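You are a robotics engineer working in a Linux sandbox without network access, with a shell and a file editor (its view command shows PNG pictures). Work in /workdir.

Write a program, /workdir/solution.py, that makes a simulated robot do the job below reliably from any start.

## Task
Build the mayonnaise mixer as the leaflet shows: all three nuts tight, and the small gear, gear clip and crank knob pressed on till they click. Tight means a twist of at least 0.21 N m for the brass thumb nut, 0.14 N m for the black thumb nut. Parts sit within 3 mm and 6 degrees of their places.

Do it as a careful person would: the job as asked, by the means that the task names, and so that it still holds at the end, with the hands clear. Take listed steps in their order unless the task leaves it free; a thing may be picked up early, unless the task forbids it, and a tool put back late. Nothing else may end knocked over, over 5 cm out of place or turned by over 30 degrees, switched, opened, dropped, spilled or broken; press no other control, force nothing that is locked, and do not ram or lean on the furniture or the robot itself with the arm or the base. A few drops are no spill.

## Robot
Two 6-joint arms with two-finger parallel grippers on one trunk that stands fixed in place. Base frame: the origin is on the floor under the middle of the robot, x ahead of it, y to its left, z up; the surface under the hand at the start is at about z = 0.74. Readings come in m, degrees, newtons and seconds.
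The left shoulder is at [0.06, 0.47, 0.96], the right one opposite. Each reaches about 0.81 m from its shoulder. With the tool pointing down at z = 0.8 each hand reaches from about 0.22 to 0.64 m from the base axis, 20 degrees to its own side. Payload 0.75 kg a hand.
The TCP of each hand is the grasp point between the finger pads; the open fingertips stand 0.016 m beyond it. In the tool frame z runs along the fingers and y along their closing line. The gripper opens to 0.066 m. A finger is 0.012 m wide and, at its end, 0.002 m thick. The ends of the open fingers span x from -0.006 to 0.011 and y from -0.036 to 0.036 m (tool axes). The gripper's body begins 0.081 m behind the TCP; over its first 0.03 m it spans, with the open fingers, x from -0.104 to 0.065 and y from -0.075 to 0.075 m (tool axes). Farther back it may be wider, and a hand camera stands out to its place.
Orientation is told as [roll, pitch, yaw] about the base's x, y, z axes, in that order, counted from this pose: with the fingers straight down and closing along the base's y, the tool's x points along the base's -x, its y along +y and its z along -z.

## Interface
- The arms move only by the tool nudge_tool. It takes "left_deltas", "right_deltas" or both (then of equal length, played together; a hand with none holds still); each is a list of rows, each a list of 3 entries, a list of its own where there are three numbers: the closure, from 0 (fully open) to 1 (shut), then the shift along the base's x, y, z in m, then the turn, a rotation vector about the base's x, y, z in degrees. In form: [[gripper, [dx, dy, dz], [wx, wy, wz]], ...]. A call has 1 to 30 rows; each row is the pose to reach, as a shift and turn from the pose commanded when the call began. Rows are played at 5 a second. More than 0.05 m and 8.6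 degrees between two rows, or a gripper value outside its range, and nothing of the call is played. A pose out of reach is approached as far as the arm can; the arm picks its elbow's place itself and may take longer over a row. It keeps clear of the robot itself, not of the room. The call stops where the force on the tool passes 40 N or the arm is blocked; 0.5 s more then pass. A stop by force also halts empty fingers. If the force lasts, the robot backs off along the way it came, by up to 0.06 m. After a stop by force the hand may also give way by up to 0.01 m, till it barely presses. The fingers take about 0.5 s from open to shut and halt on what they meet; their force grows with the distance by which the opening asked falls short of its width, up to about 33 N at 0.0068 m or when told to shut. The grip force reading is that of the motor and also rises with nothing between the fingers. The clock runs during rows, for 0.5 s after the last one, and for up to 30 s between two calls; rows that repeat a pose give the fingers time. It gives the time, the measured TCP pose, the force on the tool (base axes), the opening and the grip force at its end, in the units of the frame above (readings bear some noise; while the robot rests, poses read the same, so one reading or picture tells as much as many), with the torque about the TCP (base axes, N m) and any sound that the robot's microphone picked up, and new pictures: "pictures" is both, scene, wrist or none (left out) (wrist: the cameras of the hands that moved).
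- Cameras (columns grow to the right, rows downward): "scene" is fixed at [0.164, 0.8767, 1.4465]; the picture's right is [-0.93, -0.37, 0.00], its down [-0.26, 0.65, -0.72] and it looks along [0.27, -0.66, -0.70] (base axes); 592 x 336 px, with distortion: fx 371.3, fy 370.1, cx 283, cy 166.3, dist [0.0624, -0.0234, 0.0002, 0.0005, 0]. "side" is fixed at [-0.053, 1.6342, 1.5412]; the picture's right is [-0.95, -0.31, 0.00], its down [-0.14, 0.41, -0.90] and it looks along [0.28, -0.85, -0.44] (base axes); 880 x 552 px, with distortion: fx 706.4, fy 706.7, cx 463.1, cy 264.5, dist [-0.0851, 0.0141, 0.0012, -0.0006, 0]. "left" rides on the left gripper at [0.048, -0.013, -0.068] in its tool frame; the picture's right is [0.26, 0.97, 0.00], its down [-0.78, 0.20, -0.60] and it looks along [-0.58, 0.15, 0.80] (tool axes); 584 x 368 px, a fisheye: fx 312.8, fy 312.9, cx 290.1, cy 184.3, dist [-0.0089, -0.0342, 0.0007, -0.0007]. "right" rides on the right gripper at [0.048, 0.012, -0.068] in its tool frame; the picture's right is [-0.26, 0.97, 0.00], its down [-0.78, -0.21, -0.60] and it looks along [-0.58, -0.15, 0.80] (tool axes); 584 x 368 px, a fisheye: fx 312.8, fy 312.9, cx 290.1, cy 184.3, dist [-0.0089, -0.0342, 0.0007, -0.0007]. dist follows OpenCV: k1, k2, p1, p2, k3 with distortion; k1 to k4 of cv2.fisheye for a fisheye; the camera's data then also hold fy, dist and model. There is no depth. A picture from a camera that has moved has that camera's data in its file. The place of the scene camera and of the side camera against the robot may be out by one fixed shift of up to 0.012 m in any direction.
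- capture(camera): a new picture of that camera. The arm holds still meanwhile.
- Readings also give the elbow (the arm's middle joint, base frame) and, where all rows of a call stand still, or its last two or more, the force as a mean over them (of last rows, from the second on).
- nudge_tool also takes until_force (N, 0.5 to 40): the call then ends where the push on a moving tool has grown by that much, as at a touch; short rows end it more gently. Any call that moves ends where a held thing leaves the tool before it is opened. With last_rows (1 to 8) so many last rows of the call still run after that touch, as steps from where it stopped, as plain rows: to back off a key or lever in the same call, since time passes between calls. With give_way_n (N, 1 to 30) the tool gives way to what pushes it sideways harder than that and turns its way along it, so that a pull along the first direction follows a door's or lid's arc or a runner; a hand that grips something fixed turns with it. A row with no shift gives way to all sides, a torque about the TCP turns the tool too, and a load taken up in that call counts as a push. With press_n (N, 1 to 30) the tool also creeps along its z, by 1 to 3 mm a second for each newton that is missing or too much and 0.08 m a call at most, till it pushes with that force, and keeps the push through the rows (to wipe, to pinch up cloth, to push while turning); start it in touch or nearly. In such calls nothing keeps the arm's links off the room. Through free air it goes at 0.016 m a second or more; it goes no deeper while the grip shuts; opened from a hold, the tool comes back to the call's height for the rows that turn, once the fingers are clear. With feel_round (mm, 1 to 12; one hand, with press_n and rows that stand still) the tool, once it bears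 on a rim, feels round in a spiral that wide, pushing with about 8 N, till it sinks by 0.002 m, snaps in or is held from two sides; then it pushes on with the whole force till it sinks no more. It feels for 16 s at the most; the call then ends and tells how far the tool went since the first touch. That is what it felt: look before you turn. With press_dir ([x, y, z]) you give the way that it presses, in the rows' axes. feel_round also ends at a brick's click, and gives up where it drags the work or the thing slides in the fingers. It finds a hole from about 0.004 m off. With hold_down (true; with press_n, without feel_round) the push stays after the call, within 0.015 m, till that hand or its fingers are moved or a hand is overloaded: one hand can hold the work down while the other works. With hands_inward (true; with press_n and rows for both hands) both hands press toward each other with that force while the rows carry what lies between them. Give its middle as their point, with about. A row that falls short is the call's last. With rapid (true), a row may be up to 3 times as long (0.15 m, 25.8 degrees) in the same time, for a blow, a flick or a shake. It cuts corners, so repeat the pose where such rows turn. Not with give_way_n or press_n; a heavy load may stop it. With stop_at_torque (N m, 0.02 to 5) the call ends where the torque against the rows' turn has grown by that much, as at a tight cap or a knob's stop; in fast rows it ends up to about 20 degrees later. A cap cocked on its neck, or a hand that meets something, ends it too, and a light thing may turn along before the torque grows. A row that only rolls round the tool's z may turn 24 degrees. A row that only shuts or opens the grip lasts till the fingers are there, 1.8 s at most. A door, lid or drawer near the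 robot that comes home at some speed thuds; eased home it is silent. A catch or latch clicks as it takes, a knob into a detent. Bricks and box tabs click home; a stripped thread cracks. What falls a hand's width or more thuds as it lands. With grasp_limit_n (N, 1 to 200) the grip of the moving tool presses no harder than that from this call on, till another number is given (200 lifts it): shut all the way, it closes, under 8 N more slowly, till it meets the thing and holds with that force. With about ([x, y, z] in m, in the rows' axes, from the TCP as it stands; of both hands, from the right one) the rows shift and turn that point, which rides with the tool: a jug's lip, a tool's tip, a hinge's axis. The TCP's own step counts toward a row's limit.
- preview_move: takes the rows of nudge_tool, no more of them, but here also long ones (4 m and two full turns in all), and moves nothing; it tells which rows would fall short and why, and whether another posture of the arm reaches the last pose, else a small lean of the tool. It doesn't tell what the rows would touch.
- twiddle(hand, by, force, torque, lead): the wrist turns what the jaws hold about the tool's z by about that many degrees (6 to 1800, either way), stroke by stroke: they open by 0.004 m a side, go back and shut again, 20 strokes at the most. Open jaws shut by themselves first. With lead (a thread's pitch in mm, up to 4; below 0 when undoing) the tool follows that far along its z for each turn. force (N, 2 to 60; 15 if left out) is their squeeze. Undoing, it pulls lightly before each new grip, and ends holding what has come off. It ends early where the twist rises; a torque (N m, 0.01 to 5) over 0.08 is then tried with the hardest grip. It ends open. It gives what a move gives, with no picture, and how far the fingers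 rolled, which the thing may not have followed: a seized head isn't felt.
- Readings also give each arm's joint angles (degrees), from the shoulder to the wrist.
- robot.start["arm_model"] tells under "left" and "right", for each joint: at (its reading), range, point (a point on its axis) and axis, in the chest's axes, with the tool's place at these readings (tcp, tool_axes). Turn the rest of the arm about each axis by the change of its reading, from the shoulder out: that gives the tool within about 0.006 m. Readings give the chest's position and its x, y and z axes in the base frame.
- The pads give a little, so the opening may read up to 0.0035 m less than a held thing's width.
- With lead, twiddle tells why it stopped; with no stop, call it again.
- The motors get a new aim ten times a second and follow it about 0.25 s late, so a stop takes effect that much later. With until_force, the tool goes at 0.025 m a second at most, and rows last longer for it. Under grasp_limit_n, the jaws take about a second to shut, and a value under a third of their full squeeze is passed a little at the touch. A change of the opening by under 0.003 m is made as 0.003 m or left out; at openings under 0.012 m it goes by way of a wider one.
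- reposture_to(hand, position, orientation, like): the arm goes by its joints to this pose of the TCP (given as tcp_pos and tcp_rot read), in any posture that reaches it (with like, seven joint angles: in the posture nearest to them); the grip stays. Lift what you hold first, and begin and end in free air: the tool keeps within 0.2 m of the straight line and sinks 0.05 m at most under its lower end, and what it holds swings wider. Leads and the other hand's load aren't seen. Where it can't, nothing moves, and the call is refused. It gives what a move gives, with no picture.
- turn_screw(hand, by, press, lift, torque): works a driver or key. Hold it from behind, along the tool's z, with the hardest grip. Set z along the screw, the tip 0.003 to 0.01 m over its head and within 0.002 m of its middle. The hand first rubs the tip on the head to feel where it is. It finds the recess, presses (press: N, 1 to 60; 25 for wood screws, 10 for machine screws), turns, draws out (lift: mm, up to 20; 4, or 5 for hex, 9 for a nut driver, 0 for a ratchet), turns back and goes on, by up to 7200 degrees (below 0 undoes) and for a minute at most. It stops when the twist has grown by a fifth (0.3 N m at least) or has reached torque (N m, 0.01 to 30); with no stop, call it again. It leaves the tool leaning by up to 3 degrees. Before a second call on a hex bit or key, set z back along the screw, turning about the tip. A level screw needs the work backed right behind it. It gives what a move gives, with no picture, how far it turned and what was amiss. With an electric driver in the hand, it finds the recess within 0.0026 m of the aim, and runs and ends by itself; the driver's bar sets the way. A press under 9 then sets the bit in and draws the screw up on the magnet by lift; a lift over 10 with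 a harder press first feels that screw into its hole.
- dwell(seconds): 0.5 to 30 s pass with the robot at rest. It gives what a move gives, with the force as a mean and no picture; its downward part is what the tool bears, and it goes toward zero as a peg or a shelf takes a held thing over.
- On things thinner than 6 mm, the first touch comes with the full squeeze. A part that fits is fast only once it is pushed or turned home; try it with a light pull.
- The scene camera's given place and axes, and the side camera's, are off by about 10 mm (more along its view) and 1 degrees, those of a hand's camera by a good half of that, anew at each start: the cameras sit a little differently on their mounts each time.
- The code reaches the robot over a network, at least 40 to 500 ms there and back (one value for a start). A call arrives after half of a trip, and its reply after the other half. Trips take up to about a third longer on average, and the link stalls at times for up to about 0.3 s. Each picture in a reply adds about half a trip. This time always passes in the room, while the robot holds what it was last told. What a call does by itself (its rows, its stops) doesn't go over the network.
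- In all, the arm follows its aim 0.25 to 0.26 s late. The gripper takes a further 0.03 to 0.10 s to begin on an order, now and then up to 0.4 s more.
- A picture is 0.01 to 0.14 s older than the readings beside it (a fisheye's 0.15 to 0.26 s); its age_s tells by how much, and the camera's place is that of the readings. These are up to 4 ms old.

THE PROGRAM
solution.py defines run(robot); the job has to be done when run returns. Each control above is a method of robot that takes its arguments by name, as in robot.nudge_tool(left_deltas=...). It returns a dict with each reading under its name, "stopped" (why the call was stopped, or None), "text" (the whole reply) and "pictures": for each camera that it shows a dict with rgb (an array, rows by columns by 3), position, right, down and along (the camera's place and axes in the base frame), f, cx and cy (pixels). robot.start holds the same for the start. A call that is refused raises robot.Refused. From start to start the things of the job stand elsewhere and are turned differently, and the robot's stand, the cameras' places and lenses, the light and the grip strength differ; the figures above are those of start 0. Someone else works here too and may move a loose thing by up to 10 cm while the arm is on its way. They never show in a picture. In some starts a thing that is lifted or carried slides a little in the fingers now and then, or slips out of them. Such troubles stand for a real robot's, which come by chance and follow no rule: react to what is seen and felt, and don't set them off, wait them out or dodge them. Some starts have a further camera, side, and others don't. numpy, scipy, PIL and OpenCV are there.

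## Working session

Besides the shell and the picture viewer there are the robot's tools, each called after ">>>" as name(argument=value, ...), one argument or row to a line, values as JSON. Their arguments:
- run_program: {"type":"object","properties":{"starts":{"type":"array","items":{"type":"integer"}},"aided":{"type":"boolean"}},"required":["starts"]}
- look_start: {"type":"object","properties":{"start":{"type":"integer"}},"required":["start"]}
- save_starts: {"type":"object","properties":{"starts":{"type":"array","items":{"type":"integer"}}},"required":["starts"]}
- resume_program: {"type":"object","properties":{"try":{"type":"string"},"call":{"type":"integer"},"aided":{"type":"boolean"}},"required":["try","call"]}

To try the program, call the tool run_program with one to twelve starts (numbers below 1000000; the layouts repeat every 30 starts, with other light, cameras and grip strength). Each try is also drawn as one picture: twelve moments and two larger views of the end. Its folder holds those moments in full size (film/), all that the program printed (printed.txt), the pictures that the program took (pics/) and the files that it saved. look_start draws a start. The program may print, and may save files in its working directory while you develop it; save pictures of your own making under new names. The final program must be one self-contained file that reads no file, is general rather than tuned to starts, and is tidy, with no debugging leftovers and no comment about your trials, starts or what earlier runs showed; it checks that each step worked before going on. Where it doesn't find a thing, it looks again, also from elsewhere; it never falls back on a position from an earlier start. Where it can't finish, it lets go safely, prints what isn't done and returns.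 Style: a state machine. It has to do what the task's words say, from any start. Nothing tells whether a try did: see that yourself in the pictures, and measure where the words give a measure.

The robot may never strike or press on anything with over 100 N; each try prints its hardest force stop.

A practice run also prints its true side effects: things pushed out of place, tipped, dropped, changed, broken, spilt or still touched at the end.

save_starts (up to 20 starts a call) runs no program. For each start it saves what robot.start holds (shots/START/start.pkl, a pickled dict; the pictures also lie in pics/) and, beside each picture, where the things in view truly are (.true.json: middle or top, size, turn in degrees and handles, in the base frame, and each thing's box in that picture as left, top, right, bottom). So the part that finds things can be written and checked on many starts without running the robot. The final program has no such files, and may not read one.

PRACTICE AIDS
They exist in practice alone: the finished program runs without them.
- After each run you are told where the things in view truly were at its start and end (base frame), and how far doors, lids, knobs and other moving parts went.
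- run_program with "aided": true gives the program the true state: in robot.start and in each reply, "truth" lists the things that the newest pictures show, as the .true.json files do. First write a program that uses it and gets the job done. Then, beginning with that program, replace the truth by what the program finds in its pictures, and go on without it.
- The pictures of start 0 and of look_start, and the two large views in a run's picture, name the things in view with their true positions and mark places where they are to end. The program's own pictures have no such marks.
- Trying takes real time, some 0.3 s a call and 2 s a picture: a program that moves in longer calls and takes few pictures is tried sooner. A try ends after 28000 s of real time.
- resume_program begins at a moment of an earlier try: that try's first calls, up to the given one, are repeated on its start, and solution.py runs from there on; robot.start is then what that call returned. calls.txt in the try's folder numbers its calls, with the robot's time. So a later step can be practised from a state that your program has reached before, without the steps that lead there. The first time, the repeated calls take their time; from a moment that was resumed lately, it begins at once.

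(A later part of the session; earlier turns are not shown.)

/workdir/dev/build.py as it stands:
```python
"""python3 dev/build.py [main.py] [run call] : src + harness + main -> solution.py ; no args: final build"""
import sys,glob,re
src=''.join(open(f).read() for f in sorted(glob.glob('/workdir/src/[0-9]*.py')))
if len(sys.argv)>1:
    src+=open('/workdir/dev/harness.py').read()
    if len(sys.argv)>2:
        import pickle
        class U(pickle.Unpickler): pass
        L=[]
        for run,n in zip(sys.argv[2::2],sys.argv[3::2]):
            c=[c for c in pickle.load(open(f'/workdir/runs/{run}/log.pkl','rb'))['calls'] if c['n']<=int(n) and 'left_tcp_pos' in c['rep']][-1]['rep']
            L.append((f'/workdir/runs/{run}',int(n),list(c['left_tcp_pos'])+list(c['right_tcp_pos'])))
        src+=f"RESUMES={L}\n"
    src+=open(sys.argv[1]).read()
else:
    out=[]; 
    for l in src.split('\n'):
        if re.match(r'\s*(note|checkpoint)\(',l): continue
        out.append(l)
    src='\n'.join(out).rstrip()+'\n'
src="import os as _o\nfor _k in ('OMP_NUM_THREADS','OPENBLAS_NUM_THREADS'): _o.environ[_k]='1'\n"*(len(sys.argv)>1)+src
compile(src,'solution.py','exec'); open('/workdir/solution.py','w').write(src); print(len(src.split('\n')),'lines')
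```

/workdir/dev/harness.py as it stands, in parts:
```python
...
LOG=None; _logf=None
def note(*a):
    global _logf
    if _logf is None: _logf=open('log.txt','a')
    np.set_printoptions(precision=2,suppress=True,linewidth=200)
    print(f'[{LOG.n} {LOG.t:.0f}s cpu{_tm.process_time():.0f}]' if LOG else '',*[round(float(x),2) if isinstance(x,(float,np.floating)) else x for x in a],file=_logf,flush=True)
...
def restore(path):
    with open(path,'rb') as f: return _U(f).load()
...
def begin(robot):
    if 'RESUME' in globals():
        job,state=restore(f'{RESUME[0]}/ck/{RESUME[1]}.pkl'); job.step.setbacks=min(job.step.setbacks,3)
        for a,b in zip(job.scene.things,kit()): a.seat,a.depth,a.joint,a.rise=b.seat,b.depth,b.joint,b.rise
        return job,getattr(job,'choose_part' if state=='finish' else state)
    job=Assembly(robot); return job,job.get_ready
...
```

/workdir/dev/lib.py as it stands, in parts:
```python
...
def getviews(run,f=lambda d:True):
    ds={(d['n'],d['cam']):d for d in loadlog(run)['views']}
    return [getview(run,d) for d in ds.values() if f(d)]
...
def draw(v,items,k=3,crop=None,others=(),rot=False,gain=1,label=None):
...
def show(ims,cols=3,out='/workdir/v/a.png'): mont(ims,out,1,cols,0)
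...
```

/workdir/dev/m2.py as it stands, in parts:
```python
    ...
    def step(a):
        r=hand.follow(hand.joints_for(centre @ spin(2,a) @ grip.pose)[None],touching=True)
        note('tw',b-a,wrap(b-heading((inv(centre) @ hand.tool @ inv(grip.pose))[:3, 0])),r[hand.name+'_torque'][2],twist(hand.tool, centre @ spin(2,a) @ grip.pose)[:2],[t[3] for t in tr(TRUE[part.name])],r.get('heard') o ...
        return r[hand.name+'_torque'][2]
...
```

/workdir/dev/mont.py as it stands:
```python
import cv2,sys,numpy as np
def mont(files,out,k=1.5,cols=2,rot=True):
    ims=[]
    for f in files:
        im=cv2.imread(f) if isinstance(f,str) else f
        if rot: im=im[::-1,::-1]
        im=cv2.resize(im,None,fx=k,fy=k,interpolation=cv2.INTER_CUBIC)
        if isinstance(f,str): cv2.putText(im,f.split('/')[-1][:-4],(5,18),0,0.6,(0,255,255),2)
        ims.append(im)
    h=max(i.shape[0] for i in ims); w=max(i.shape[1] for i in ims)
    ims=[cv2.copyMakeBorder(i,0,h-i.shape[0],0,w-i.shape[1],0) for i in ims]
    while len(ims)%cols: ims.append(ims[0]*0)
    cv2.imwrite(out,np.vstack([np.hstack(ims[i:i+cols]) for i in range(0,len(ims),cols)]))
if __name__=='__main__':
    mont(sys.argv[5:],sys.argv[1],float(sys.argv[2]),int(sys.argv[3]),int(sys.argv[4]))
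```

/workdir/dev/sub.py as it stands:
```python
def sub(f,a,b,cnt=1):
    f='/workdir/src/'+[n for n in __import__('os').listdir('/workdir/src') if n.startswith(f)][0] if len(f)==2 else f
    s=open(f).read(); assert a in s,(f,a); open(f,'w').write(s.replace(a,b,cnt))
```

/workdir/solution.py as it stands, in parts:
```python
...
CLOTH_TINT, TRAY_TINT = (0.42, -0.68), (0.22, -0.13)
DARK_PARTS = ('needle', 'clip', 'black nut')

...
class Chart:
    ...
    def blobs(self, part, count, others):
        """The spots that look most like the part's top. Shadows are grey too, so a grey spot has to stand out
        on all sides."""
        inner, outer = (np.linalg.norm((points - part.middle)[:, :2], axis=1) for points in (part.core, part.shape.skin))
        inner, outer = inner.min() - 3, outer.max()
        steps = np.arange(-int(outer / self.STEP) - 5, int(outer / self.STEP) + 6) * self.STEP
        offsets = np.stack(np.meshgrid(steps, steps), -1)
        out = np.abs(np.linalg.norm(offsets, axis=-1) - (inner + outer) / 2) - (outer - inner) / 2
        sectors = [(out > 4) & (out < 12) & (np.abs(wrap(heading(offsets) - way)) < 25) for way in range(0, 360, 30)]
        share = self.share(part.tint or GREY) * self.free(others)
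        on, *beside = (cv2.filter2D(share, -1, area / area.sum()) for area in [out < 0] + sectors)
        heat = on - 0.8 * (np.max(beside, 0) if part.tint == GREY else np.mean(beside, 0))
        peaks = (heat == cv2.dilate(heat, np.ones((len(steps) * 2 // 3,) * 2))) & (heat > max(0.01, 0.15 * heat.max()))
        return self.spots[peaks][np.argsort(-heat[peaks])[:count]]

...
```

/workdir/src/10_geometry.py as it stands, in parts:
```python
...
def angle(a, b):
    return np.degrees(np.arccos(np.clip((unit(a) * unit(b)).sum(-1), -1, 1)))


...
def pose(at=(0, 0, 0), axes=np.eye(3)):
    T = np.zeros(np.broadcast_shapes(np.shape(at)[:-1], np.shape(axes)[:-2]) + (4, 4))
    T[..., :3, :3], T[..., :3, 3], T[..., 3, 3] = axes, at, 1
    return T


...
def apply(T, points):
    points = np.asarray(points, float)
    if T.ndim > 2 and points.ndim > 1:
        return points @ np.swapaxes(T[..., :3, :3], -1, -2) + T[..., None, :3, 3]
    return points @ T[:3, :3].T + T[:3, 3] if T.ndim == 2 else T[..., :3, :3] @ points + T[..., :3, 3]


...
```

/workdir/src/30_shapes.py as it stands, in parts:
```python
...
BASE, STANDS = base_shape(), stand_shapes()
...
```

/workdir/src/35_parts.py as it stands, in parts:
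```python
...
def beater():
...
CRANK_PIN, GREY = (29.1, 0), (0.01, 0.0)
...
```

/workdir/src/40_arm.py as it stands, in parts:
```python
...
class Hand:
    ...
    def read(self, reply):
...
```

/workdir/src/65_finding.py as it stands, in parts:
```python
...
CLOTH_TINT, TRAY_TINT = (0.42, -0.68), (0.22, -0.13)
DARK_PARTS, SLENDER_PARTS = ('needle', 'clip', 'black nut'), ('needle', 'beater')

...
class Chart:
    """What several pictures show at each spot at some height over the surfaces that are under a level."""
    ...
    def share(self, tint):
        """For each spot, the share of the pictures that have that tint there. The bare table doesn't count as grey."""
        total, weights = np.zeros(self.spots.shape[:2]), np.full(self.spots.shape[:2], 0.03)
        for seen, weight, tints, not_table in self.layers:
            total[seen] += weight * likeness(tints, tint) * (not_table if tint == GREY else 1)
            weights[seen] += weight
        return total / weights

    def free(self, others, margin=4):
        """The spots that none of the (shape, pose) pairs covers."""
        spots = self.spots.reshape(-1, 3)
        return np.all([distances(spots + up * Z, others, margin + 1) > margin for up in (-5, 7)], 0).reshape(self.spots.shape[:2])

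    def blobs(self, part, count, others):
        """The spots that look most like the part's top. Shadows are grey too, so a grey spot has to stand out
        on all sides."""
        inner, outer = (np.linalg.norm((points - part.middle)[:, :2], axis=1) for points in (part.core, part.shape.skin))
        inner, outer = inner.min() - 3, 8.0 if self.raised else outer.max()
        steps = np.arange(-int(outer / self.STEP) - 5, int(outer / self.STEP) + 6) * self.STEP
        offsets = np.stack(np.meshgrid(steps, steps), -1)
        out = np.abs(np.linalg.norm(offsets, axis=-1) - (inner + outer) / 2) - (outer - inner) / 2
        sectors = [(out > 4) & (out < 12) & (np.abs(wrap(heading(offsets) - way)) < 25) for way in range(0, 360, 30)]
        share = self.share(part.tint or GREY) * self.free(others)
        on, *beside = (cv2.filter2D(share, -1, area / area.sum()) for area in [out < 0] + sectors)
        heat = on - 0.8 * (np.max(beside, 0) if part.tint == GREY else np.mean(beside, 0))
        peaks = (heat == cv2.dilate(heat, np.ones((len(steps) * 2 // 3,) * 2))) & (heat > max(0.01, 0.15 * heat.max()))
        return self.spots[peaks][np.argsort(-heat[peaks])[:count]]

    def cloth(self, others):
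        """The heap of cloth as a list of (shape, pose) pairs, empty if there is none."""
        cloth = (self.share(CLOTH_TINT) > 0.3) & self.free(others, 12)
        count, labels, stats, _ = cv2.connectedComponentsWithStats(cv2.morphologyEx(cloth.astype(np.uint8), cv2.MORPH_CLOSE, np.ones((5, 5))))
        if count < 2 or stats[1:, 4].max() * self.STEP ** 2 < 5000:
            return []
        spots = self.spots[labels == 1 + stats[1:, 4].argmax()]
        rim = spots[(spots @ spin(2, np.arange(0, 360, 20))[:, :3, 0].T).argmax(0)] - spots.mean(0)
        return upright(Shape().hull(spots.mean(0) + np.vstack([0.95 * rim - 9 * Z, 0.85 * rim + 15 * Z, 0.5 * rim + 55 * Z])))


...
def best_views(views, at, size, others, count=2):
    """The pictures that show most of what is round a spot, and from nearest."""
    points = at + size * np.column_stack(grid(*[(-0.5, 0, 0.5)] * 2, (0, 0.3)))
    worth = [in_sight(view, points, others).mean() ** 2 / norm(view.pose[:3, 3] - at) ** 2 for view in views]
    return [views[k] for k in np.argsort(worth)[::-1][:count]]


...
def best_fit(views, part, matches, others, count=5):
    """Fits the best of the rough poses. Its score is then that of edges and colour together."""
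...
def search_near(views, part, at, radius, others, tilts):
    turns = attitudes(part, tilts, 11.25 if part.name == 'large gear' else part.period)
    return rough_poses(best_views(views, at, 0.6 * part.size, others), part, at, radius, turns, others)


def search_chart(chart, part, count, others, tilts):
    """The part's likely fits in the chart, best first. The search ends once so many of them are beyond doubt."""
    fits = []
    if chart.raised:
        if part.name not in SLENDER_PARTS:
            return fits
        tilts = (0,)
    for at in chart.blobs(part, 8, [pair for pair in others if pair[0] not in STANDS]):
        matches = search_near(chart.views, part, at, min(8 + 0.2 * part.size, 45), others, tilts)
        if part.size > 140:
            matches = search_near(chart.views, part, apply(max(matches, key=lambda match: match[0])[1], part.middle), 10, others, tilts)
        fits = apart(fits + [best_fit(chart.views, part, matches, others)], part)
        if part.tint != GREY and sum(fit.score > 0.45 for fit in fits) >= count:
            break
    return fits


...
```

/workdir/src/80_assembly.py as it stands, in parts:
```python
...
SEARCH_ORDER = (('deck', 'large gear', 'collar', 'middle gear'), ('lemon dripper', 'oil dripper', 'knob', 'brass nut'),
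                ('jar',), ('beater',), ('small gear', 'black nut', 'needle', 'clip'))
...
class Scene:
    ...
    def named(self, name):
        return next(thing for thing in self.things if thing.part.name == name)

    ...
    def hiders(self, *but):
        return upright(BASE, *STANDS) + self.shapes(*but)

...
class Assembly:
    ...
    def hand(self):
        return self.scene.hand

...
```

```bash
cd /workdir; export OMP_NUM_THREADS=1 OPENBLAS_NUM_THREADS=1; cat > dev/t.py <<'E'
exec(open('/workdir/dev/lib.py').read())
for run,at in [('021_start49',(-141,161)),('021_start55',(-143,165))]:
    job=restore(f'runs/{run}/job.pkl'); scene=job.scene
    vs=getviews(run,lambda d:d['tag']=='survey' or isinstance(d['tag'],tuple) and d['tag'][0]=='survey')
    for v in vs: v.hand=[h for h in scene.hands if h.name==v.d['cam']][0]; v.cast=v.hand.cast
    th=scene.named('beater'); th.pose=None; part=th.part
    for t in scene.things:
        if t.part.name in SEARCH_ORDER[-1]: t.pose=None
    others=scene.hiders()+scene.clutter
    for h in (9,58,70,90):
        ch=Chart(vs,(-205,-580),(300,720),height=h); print(h,ch.blobs(part,8,[p for p in others if p[0] not in STANDS])[:,:2].astype(int).tolist())
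    m=search_near(vs,part,np.array([*at,50.]),30,others,(0,)); print([(round(s,2),T[:3,3].astype(int).tolist()) for s,T in sorted(m,key=lambda m:-m[0])[:5]])
    f=best_fit(vs,part,m,others); print(f.score,f.count,f.pose[:3,3],angle(f.pose[:3,2],Z))
    near=best_views(vs,apply(f.pose,part.middle),0.6*part.size,others); print([v.n for v in near],part.middle,part.size)
    show([draw(v,[(part.shape,f.pose)],1.5) for v in near],1,f'/workdir/v/{run[-2:]}.png')
E
python3 dev/t.py
```

```text
9 [[52, 67], [77, -20], [-117, 20], [-52, 0], [-72, 70]]
58 [[67, 62], [-120, 0], [57, 157], [-40, -172], [72, -37], [37, 62], [90, 197], [-67, 67]]
70 [[65, 57], [-120, 2], [-42, -195], [40, 57], [-70, 65], [60, 162], [87, 197], [22, -175]]
90 [[-117, 2], [42, 47], [-55, -35], [-50, -185], [65, 47], [-75, 62], [60, 212], [82, 195]]
[(np.float64(0.48), [-141, 162, 0]), (np.float64(0.46), [-141, 161, 0]), (np.float64(0.41), [-141, 161, 0]), (np.float64(0.38), [-139, 161, 0]), (np.float64(0.34), [-143, 161, 0])]
0.553394825844166 596 [-140.62  161.92    0.05] 0.34573602143740595
[36, 32] [ 0.    0.   57.36] 150.6286825275983
9 [[70, 55], [-102, -2], [-157, 165], [-130, 400], [-87, 415], [55, -30], [87, 132], [250, -302]]
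58 [[-120, 0], [102, 160], [-145, 397], [67, 165], [102, 200], [62, 207], [-205, -32], [-205, 42]]
70 [[-120, 0], [97, 162], [62, 207], [62, 172], [97, 205], [-140, 397], [77, 32], [32, 207]]
90 [[-117, 2], [92, 167], [92, 210], [75, 25], [245, 20], [-177, -92], [40, 207], [67, 207]]
[(np.float64(0.42), [-143, 165, 0]), (np.float64(0.41), [-144, 165, 0]), (np.float64(0.36), [-143, 165, 0]), (np.float64(0.36), [-144, 165, 0]), (np.float64(0.3), [-144, 165, 0])]
0.3625289062245483 758 [-142.25  165.      1.59] 0.33700125332313546
[37, 36] [ 0.    0.   57.36] 150.6286825275983
```

```bash
cd /workdir; export OMP_NUM_THREADS=1 OPENBLAS_NUM_THREADS=1; cat > /tmp/e.py <<'E'
exec(open('/workdir/dev/sub.py').read())
sub('65',"""    if chart.raised:
        if part.name not in SLENDER_PARTS:
            return fits
        tilts = (0,)
    for at in chart.blobs(part, 8, [pair for pair in others if pair[0] not in STANDS]):
""","""    if chart.raised:
        if part.name != 'needle':
            return fits
        tilts = (0,)
    things = [pair for pair in others if pair[0] not in STANDS]
    for at in chart.blobs(part, 8, things) if part.tint else chart.outlines(part, 5, things):
""")
sub('65',"DARK_PARTS, SLENDER_PARTS = ('needle', 'clip', 'black nut'), ('needle', 'beater')","DARK_PARTS = ('needle', 'clip', 'black nut')")
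sub('65',"inner.min() - 3, 8.0 if self.raised else outer.max()","inner.min() - 3, outer.max()")
sub('65',"self.share(part.tint or GREY) * self.free","self.share(part.tint) * self.free")
sub('65',"""    def cloth(self""","""    def outlines(self, part, count, others):
        \"\"\"The spots where the outline of a part without a colour of its own matches best.\"\"\"
        spots = self.spots[12::24, 12::24][self.free(others)[12::24, 12::24]]
        matches = [max(search_near(self.views, part, at, 32, others, (0,)), key=lambda match: match[0]) for at in spots]
        return [apply(T, part.middle) for _, T in sorted(matches, key=lambda match: -match[0])[:count]]

    def cloth(self""")
E
python3 /tmp/e.py; (python3 dev/find_test.py 021_start49 020_start46 021_start52 021_start53 > /tmp/p1.txt 2>&1 &); python3 dev/find_test.py 021_start55 021_start56 021_start57 020_start39; sleep 10; cat /tmp/p1.txt; cat src/20_vision.py
```

```text
55 79s weak: beater 0.36 | false: small gear 0.42[ 218 -286] |
56 67s weak: | false: clip 0.53[-184  361] needle 0.32[-168  345] | knob off 9 tilt 0/0
57 70s weak: | false: needle 0.35[ 93 201] | knob off 12 tilt 0/1
39 78s weak: | false: needle 0.31[-100  110] clip 0.30[ -55 -412] |
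49 73s weak: | false: |
46 69s weak: | false: small gear 0.36[-34 408] needle 0.35[-116  -68] needle 0.34[ 64 186] | knob off 11 tilt 0/0 lemon dripper off 7 tilt 90/90
52 76s weak: needle 0.45 | false: small gear 0.32[ 240 -259] |
53 77s weak: | false: needle 0.46[131 -62] needle 0.45[ 90 175] needle 0.30[-116  -67] |
# ----------------------------------------------------------------------------
# Pictures, shapes, and fitting a shape's edges to a picture.
# ----------------------------------------------------------------------------
class View:
    """A picture with its lens and the camera's pose."""

    def __init__(self, picture):
        self.rgb = picture['rgb']
        self.height, self.width = self.rgb.shape[:2]
        self.focal = np.array([picture['f'], picture.get('fy', picture['f'])])
        self.centre = np.array([picture['cx'], picture['cy']])
        self.dist = np.array(picture.get('dist', np.zeros(5)), float)
        self.fisheye = picture.get('model') == 'fisheye'
        axes = np.column_stack([picture['right'], picture['down'], picture['along']])
        self.pose = pose(np.array(picture['position']) * 1000, Rotation.from_matrix(axes).as_matrix())
        self.smooth = cv2.GaussianBlur(self.rgb.astype(np.float32), (0, 0), 0.6)
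        self.hand = None
        self.blockers = []
        self.cast = np.zeros(2)    # the tint that white has in it
        self.maps = None

    def reduced(self, factor):
        """The same view with fewer pixels."""
        view = copy(self)
        view.smooth = cv2.resize(self.smooth, None, fx=factor, fy=factor, interpolation=cv2.INTER_AREA)
        view.height, view.width = view.smooth.shape[:2]
        view.focal, view.centre, view.maps = self.focal * factor, (self.centre + 0.5) * factor - 0.5, None
        return view

    def project(self, points):
        p = apply(inv(self.pose), points)
        k = self.dist
        if self.fisheye:
            r = np.hypot(p[..., 0], p[..., 1]) + 1e-9
            t = np.minimum(np.arctan2(r, p[..., 2]), 1.3)
            s = t * t
            flat = p[..., :2] * (t * (1 + s * (k[0] + s * (k[1] + s * (k[2] + s * k[3])))) / r)[..., None]
        else:
            flat = p[..., :2] / np.maximum(p[..., 2:], 1.0)
            s = np.minimum((flat ** 2).sum(-1, keepdims=True), 1.5)
            flat = flat * (1 + s * (k[0] + s * k[1]))
        return flat * self.focal + self.centre

    def rays(self, pixels):
        flat = (np.asarray(pixels, float) - self.centre) / self.focal
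        r = np.linalg.norm(flat, axis=-1, keepdims=True) + 1e-9
        k = self.dist if self.fisheye else [self.dist[0], self.dist[1], 0, 0]
        t = r
        for _ in range(12):
            s = np.minimum(t * t, 1.7)
            t = r / (1 + s * (k[0] + s * (k[1] + s * (k[2] + s * k[3]))))
        t = t if self.fisheye else np.arctan(t)
        return np.concatenate([flat / r * np.sin(t), np.cos(t)], -1) @ self.pose[:3, :3].T

    def at_height(self, pixels, z):
        rays = self.rays(pixels)
        return self.pose[:3, 3] + rays * ((z - self.pose[2, 3]) / np.minimum(rays[..., 2:], -1e-3))

    def inside(self, pixels, margin=3):
        ok = ((pixels >= margin) & (pixels < np.array([self.width, self.height]) - 1 - margin)).all(-1)
        if self.fisheye:
            ok &= np.linalg.norm((pixels - self.centre) / self.focal, axis=-1) < 0.98
        return ok

    def sample(self, pixels, image=None):
        flat = np.asarray(pixels, np.float32).reshape(-1, pixels.shape[-2], 2)
        image = self.smooth if image is None else image
        got = cv2.remap(image, flat[..., 0], flat[..., 1], cv2.INTER_LINEAR, borderMode=cv2.BORDER_REPLICATE)
        return got.reshape(pixels.shape[:-1] + image.shape[2:])


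class Shape:
    """Points on a thing's edges, and the solids that hide them. An edge with a radius is seen by its outline."""

    def __init__(self, spacing=1.5):
        self.spacing = spacing
        self.edges = np.zeros((0, 8))    # point, tangent, radius of the rounding, weight
        self.tubes = []
        self.hulls = []
        self.skin = np.zeros((0, 3))    # points on the outside of the solids

    def curve(self, points, tangents, radius=0.0, weight=1.0):
        ones = np.ones(len(points))
        for side in ((1, -1) if np.any(radius) else (1,)):
            rows = np.column_stack([points, unit(tangents) * ones[:, None], side * radius * ones, weight * ones])
            self.edges = np.vstack([self.edges, rows])
        return self

    def line(self, a, b, radius=0.0, weight=1.0, end_radius=None):
        a, b = np.array(a, float), np.array(b, float)
        count = max(2, int(norm(b - a) / self.spacing + 0.43))
        share = (np.arange(count) + 0.5) / count
        if end_radius is not None:
            radius = radius + share * (end_radius - radius)
        return self.curve(a + share[:, None] * (b - a), b - a, radius, weight)

    def outline(self, corners, z, radius=0.0, weight=1.0):
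        for a, b in zip(corners, corners[1:] + corners[:1]):
            self.line((*a, z), (*b, z), radius, weight)
        return self

    def circle(self, r, z, at=(0, 0), radius=0.0, weight=1.0):
        a = np.linspace(0, 2 * np.pi, max(16, int(2 * np.pi * r / self.spacing)), endpoint=False)
        points = np.column_stack([at[0] + r * np.cos(a), at[1] + r * np.sin(a), z + 0 * a])
        return self.curve(points, np.column_stack([-np.sin(a), np.cos(a), 0 * a]), radius, weight)

    def tube(self, r, z0, z1, at=(0, 0), bore=0.0, opaque=True):
        self.tubes.append((at[0], at[1], z0, z1, r, bore, opaque))
        a, z = grid(np.linspace(0, 2 * np.pi, 8 if r < 10 else 16, endpoint=False), np.linspace(z0, z1, 2 + int((z1 - z0) / 30)))
        self.skin = np.vstack([self.skin, np.column_stack([at[0] + r * np.cos(a), at[1] + r * np.sin(a), z])])
        return self

    def rod(self, r, z0, z1, at=(0, 0), bore=0.0, weight=1.0):
        return self.line((*at, z0), (*at, z1), r, weight).tube(r, z0, z1, at, bore)

    def teeth(self, count, root, tip, height, foot=2.1, point=0.45):
        """A gear's teeth, the first of them along x."""
        for T in spin(2, np.arange(count) * 360 / count):
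            for side in (1, -1):
                self.line(*apply(T, [(root, side * foot, height), (tip, side * point, height)]))
            self.line(*apply(T, [(tip, 0, 0), (tip, 0, height - 2)]), weight=0.3)
        return self.tube(tip - 1.5, 0, height).tube(tip, 0, height, opaque=False)

    def hull(self, corners):
        self.hulls.append(np.unique(ConvexHull(corners).equations.round(6), axis=0))
        self.skin = np.vstack([self.skin, corners])
        return self

    def box(self, x0, x1, y0, y1, z0, z1):
        return self.hull([(x, y, z) for x in (x0, x1) for y in (y0, y1) for z in (z0, z1)])

    def add(self, other, T=np.eye(4)):
        """Takes in another shape that stands upright at that pose."""
        R = T[:3, :3]
        self.edges = np.vstack([self.edges, np.column_stack([apply(T, other.edges[:, :3]), other.edges[:, 3:6] @ R.T, other.edges[:, 6:]])])
        self.skin = np.vstack([self.skin, apply(T, other.skin)])
        for x, y, z0, z1, *rest in other.tubes:
            foot = apply(T, (x, y, z0))
            self.tubes.append((*foot, foot[2] + z1 - z0, *rest))
        self.hulls += [planes @ inv(T) for planes in other.hulls]
        return self

    def contour(self, eye):
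        """The edge points as seen from the eye, all in the shape's own frame."""
        points, tangents, radius = self.edges[:, :3], self.edges[:, 3:6], self.edges[:, 6:7]
        to_eye = eye - points
        to_eye -= (to_eye * tangents).sum(1, keepdims=True) * tangents
        share = np.minimum(np.abs(radius) / (np.linalg.norm(to_eye, axis=1, keepdims=True) + 1e-9), 0.999)
        to_eye = unit(to_eye)
        return points + np.abs(radius) * share * to_eye + radius * np.sqrt(1 - share ** 2) * np.cross(tangents, to_eye)

    def hides(self, points, eye, skin=0.25):
        """Which points are hidden from the eye. The solids are taken smaller by the skin."""
        way = eye - points
        way = np.where(np.abs(way) < 1e-9, 1e-9, way)
        hidden = np.zeros(len(points), bool)
        for x, y, z0, z1, r, bore, _ in (tube for tube in self.tubes if tube[6]):
            p, w = points[:, :2] - (x, y), way[:, :2]
            a, b = (w * w).sum(1), (p * w).sum(1)
            root = np.sqrt(np.maximum(b * b - a * ((p * p).sum(1) - (r - skin) ** 2), 0))
            low, high = (z0 + skin - points[:, 2]) / way[:, 2], (z1 - skin - points[:, 2]) / way[:, 2]
            enter = np.maximum(np.maximum((-b - root) / a, np.minimum(low, high)), 0)
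            leave = np.minimum(np.minimum((-b + root) / a, np.maximum(low, high)), 1)
            out = np.maximum(*(np.linalg.norm(p + t[:, None] * w, axis=1) for t in (enter, leave)))
            hidden |= (enter < leave) & (out > (bore + skin if bore else -1))
        for planes in self.hulls:
            rate = way @ planes[:, :3].T
            t = -(points @ planes[:, :3].T + planes[:, 3] + skin) / np.where(np.abs(rate) < 1e-9, 1e-9, rate)
            hidden |= np.where(rate < 0, t, 0).max(1, initial=0) < np.where(rate >= 0, t, 1).min(1, initial=1)
        return hidden

    def distance(self, points, opaque=False):
        """How far the points are from the solids; below zero inside."""
        least = np.full(points.shape[:-1], np.inf)
        for x, y, z0, z1, r, bore, _ in (tube for tube in self.tubes if tube[6] or not opaque):
            out = np.hypot(points[..., 0] - x, points[..., 1] - y)
            aside = np.maximum(out - r, bore - out) if bore else out - r
            along = np.maximum(z0 - points[..., 2], points[..., 2] - z1)
            least = np.minimum(least, np.where((aside > 0) & (along > 0), np.hypot(aside, along), np.maximum(aside, along)))
        for planes in self.hulls:
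            least = np.minimum(least, (points @ planes[:, :3].T + planes[:, 3]).max(-1))
        return least


def hidden_in(view, points, others=()):
    """Which points are hidden by the fingers or by other (shape, pose) pairs."""
    eye = view.pose[:3, 3]
    hidden = np.zeros(len(points), bool)
    for shape, T in [(shape, view.pose @ T) for shape, T in view.blockers] + list(others):
        back = inv(T)
        hidden |= shape.hides(apply(back, points), apply(back, eye), skin=-0.8)
    return hidden


def in_the_way(views, shape, T, others):
    """Those of the other (shape, pose) pairs that may hide some of the shape."""
    def ball(shape, T):
        return apply(T, (shape.skin.min(0) + shape.skin.max(0)) / 2), norm(np.ptp(shape.skin, axis=0)) / 2
    middle, size = ball(shape, T)
    lines = np.concatenate([np.linspace(middle, view.pose[:3, 3], 20) for view in views])
    return [other for other in others if np.linalg.norm(lines - ball(*other)[0], axis=1).min() < ball(*other)[1] + size + 10]


def seen_edges(view, shape, T, others=()):
    """The shape's visible edge points: their numbers, places in its frame, pixels and normals in the picture."""
    eye = apply(inv(T), view.pose[:3, 3])
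    points = shape.contour(eye)
    pixels = view.project(apply(T, points))
    along = view.project(apply(T, points + 0.2 * shape.edges[:, 3:6])) - pixels
    ok = view.inside(pixels) & (np.linalg.norm(along, axis=1) * np.linalg.norm(points - eye, axis=1) > 12)
    ok[ok] = ~shape.hides(points[ok], eye)
    ok[ok] = ~hidden_in(view, apply(T, points[ok]), others)
    return np.flatnonzero(ok), points[ok], pixels[ok], unit(along[ok])[:, ::-1] * (1, -1)


def edges_across(view, pixels, normals, reach):
    """Along each normal: the offsets in pixels at which the picture has an edge, and how clear each is (0 to 1)."""
    steps = np.arange(-reach - 1, reach + 1.01, 0.5)
    line = pixels[:, None] + steps[None, :, None] * normals[:, None]
    aside = 1.2 * normals[:, None, ::-1] * (1, -1)
    left, middle, right = (view.sample(line + side * aside) for side in (-1, 0, 1))
    profile = (left + middle + right) / 3
    slope = np.linalg.norm(profile[:, 2:] - profile[:, :-2], axis=2)
    skew = np.linalg.norm(right - left, axis=2)[:, 2:-2] / 2.4
    before, here, after = slope[:, :-2], slope[:, 1:-1], slope[:, 2:]
    peak = (here >= before) & (here > after)
    offsets = steps[2:-2] + 0.25 * (before - after) / np.where(peak, before - 2 * here + after, -1e9)
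    strength = np.maximum(here - 1.5 * skew - 1.5, 0) * peak
    return offsets, strength / (strength + 10)


@dataclass
class Fit:
    pose: np.ndarray
    score: float       # the share of the expected edges that the picture has
    count: int
    spread: np.ndarray    # covariance of shift and turn, in the shape's axes


def nudged(T, step, pivot):
    return T @ shift(*step[:3]) @ turn(step[3:], pivot)


def fit_shape(views, shape, guess, doubt, reach=6.0, others=(), start=None, pivot=(0, 0, 0), axes=np.eye(3)):
    """Moves the shape so that its edges lie on those of the pictures. Doubt: how far the guess may be off along
    and about the given axes of its own; reach: how far, in pixels, the start may be off. Where there are several pictures,
    each may slide a little, as its camera's place isn't known exactly."""
    T = guess if start is None else start
    others = in_the_way(views, shape, T, others)
    pivot = np.asarray(pivot, float)
    slack = [(len(views) > 1) * 0.7 * view.focal[0] / norm(view.pose[:3, 3] - T[:3, 3]) for view in views]
    prior = np.diag(1 / np.square(np.r_[doubt, np.repeat(slack, 2)] + 1e-3))
    prior[:6, :6] = np.kron(np.eye(2), axes) @ prior[:6, :6] @ np.kron(np.eye(2), axes.T)
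    slides = np.zeros((len(views), 2))
    result = Fit(T, 0.0, 0, np.linalg.inv(prior)[:6, :6])
    for width in sorted({reach, *(w for w in (8.0, 4.0, 2.5, 2.0) if w < reach)}, reverse=True):
        rows = []
        for k, view in enumerate(views):
            index, points, pixels, normals = seen_edges(view, shape, T, others)
            if len(index) >= 8:
                rate = ((view.project(apply(T, points + 0.01 * np.eye(3)[:, None])) - pixels) * normals).sum(2).T / 0.01
                slopes = np.column_stack([rate, np.radians(np.cross(points - pivot, rate)), np.kron(np.eye(len(views))[k], normals)])
                rows.append((*edges_across(view, pixels + slides[k], normals, np.ceil(width + 1)), slopes,
                             shape.edges[index, 7] * min(1.0, 150 / len(index))))
        if not rows:
            return result
        offsets, clear, slopes, weights = (np.concatenate(column) for column in zip(*rows))
        off = inv(guess) @ T
        so_far = np.r_[apply(off, pivot) - pivot, turn_of(off), slides.ravel()]
        step = np.zeros(len(prior))
        for sigma in np.geomspace(width / 2, max(width / 4.5, 0.45), 5):
            miss = offsets - (slopes @ step)[:, None]
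            likely = clear * np.exp(-0.5 * (miss / sigma) ** 2)
            total = likely.sum(1)
            trust = weights / (total + 0.25) / sigma ** 2
            normal = (slopes * (trust * total)[:, None]).T @ slopes + prior
            step += np.linalg.solve(normal, slopes.T @ (trust * (likely * miss).sum(1)) - prior @ (so_far + step))
        T, slides = nudged(T, step[:6], pivot), slides + step[6:].reshape(-1, 2)
        found = (np.minimum(1.6 * clear, 1) * np.exp(-0.5 * ((offsets - (slopes @ step)[:, None]) / 0.8) ** 2)).max(1)
        result = Fit(T, float(found @ weights / weights.sum()), len(weights), np.linalg.inv(normal)[:6, :6])
    return result


def edge_maps(view):
    """For eight directions: how clearly the picture has an edge across that direction at or next to each pixel."""
    if view.maps is None:
        dx, dy = (cv2.Sobel(view.smooth, cv2.CV_32F, a, 1 - a) / 8 for a in (1, 0))
        xx, xy, yy = (dx * dx).sum(2), (dx * dy).sum(2), (dy * dy).sum(2)
        view.maps = []
        for a in np.arange(8) * np.pi / 8:
            c, s = np.float32(np.cos(a)), np.float32(np.sin(a))
            across = np.maximum(c * c * xx + 2 * c * s * xy + s * s * yy, 0)
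            strength = np.maximum(np.sqrt(across) - 1.5 * np.sqrt(np.maximum(xx + yy - across, 0)) - 2, 0)
            view.maps.append(cv2.GaussianBlur(cv2.dilate(strength / (strength + 8), np.ones((3, 3))), (0, 0), 1.0))
    return view.maps


def match_map(view, shape, T, radius, others=()):
    """How well the shape's outline matches when it is slid over the picture by up to so many pixels, and the
    share of its edge points that is in sight."""
    index, _, pixels, normals = seen_edges(view, shape, T, others)
    total = np.zeros((2 * radius + 1,) * 2, np.float32)
    if len(index) < 8:
        return total, 0.0
    maps, skip = edge_maps(view), max(1, len(index) // (30 + 3 * radius))
    bins = np.round(np.arctan2(normals[:, 1], normals[:, 0]) * 8 / np.pi).astype(int) % 8
    weights = shape.edges[index, 7]
    for (u, v), k, weight in zip((np.round(pixels[::skip]).astype(int) - radius).tolist(), bins[::skip], weights[::skip].tolist()):
        patch = maps[k][max(v, 0):v + 2 * radius + 1, max(u, 0):u + 2 * radius + 1]
        total[max(-v, 0):max(-v, 0) + patch.shape[0], max(-u, 0):max(-u, 0) + patch.shape[1]] += weight * patch
    return total / weights[::skip].sum(), len(index) / len(shape.edges)


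def slide_shape(view, shape, T, radius):
    """The score and the pose at which the shape's outline matches best when it is slid over the picture."""
    total, share = match_map(view, shape, T, radius)
    if not share:
        return 0.0, T
    _, points, pixels, _ = seen_edges(view, shape, T)
    middle, distance = pixels.mean(0), np.linalg.norm(apply(T, points) - view.pose[:3, 3], axis=1).mean()
    slid = middle + np.array(np.unravel_index(total.argmax(), total.shape))[::-1] - radius
    return float(total.max()), pose(distance * (view.rays(slid) - view.rays(middle))) @ T
```

```bash
cd /workdir; cat > dev/m1.py <<'E'
MOST_SETBACKS=6
_give_up=Assembly.give_up
def give_up(s):
    note('SKIPPED',s.step.part.name); _give_up(s); s.step.done=True; SKIPPED.append(s.step.part.name)
    if s.step.pose is None: s.step.pose=s.step.place
    return s.choose_part if LOG.t<3300 else s.finish
Assembly.give_up=give_up; SKIPPED=[]
def main(robot):
    job,state=begin(robot)
    for _ in range(5):
        try: job.run(state); break
        except Exception: note('CRASH',_tb.format_exc()); print(_tb.format_exc()[-300:]); state=job.give_up
    left=[t.part.name for t in job.scene.things if not t.done]+SKIPPED
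    print('Not done:',left) if left else print('built'); note('END',left)
E
python3 dev/build.py dev/m1.py; cp -r src old/src_c
```

```text
2264 lines
```

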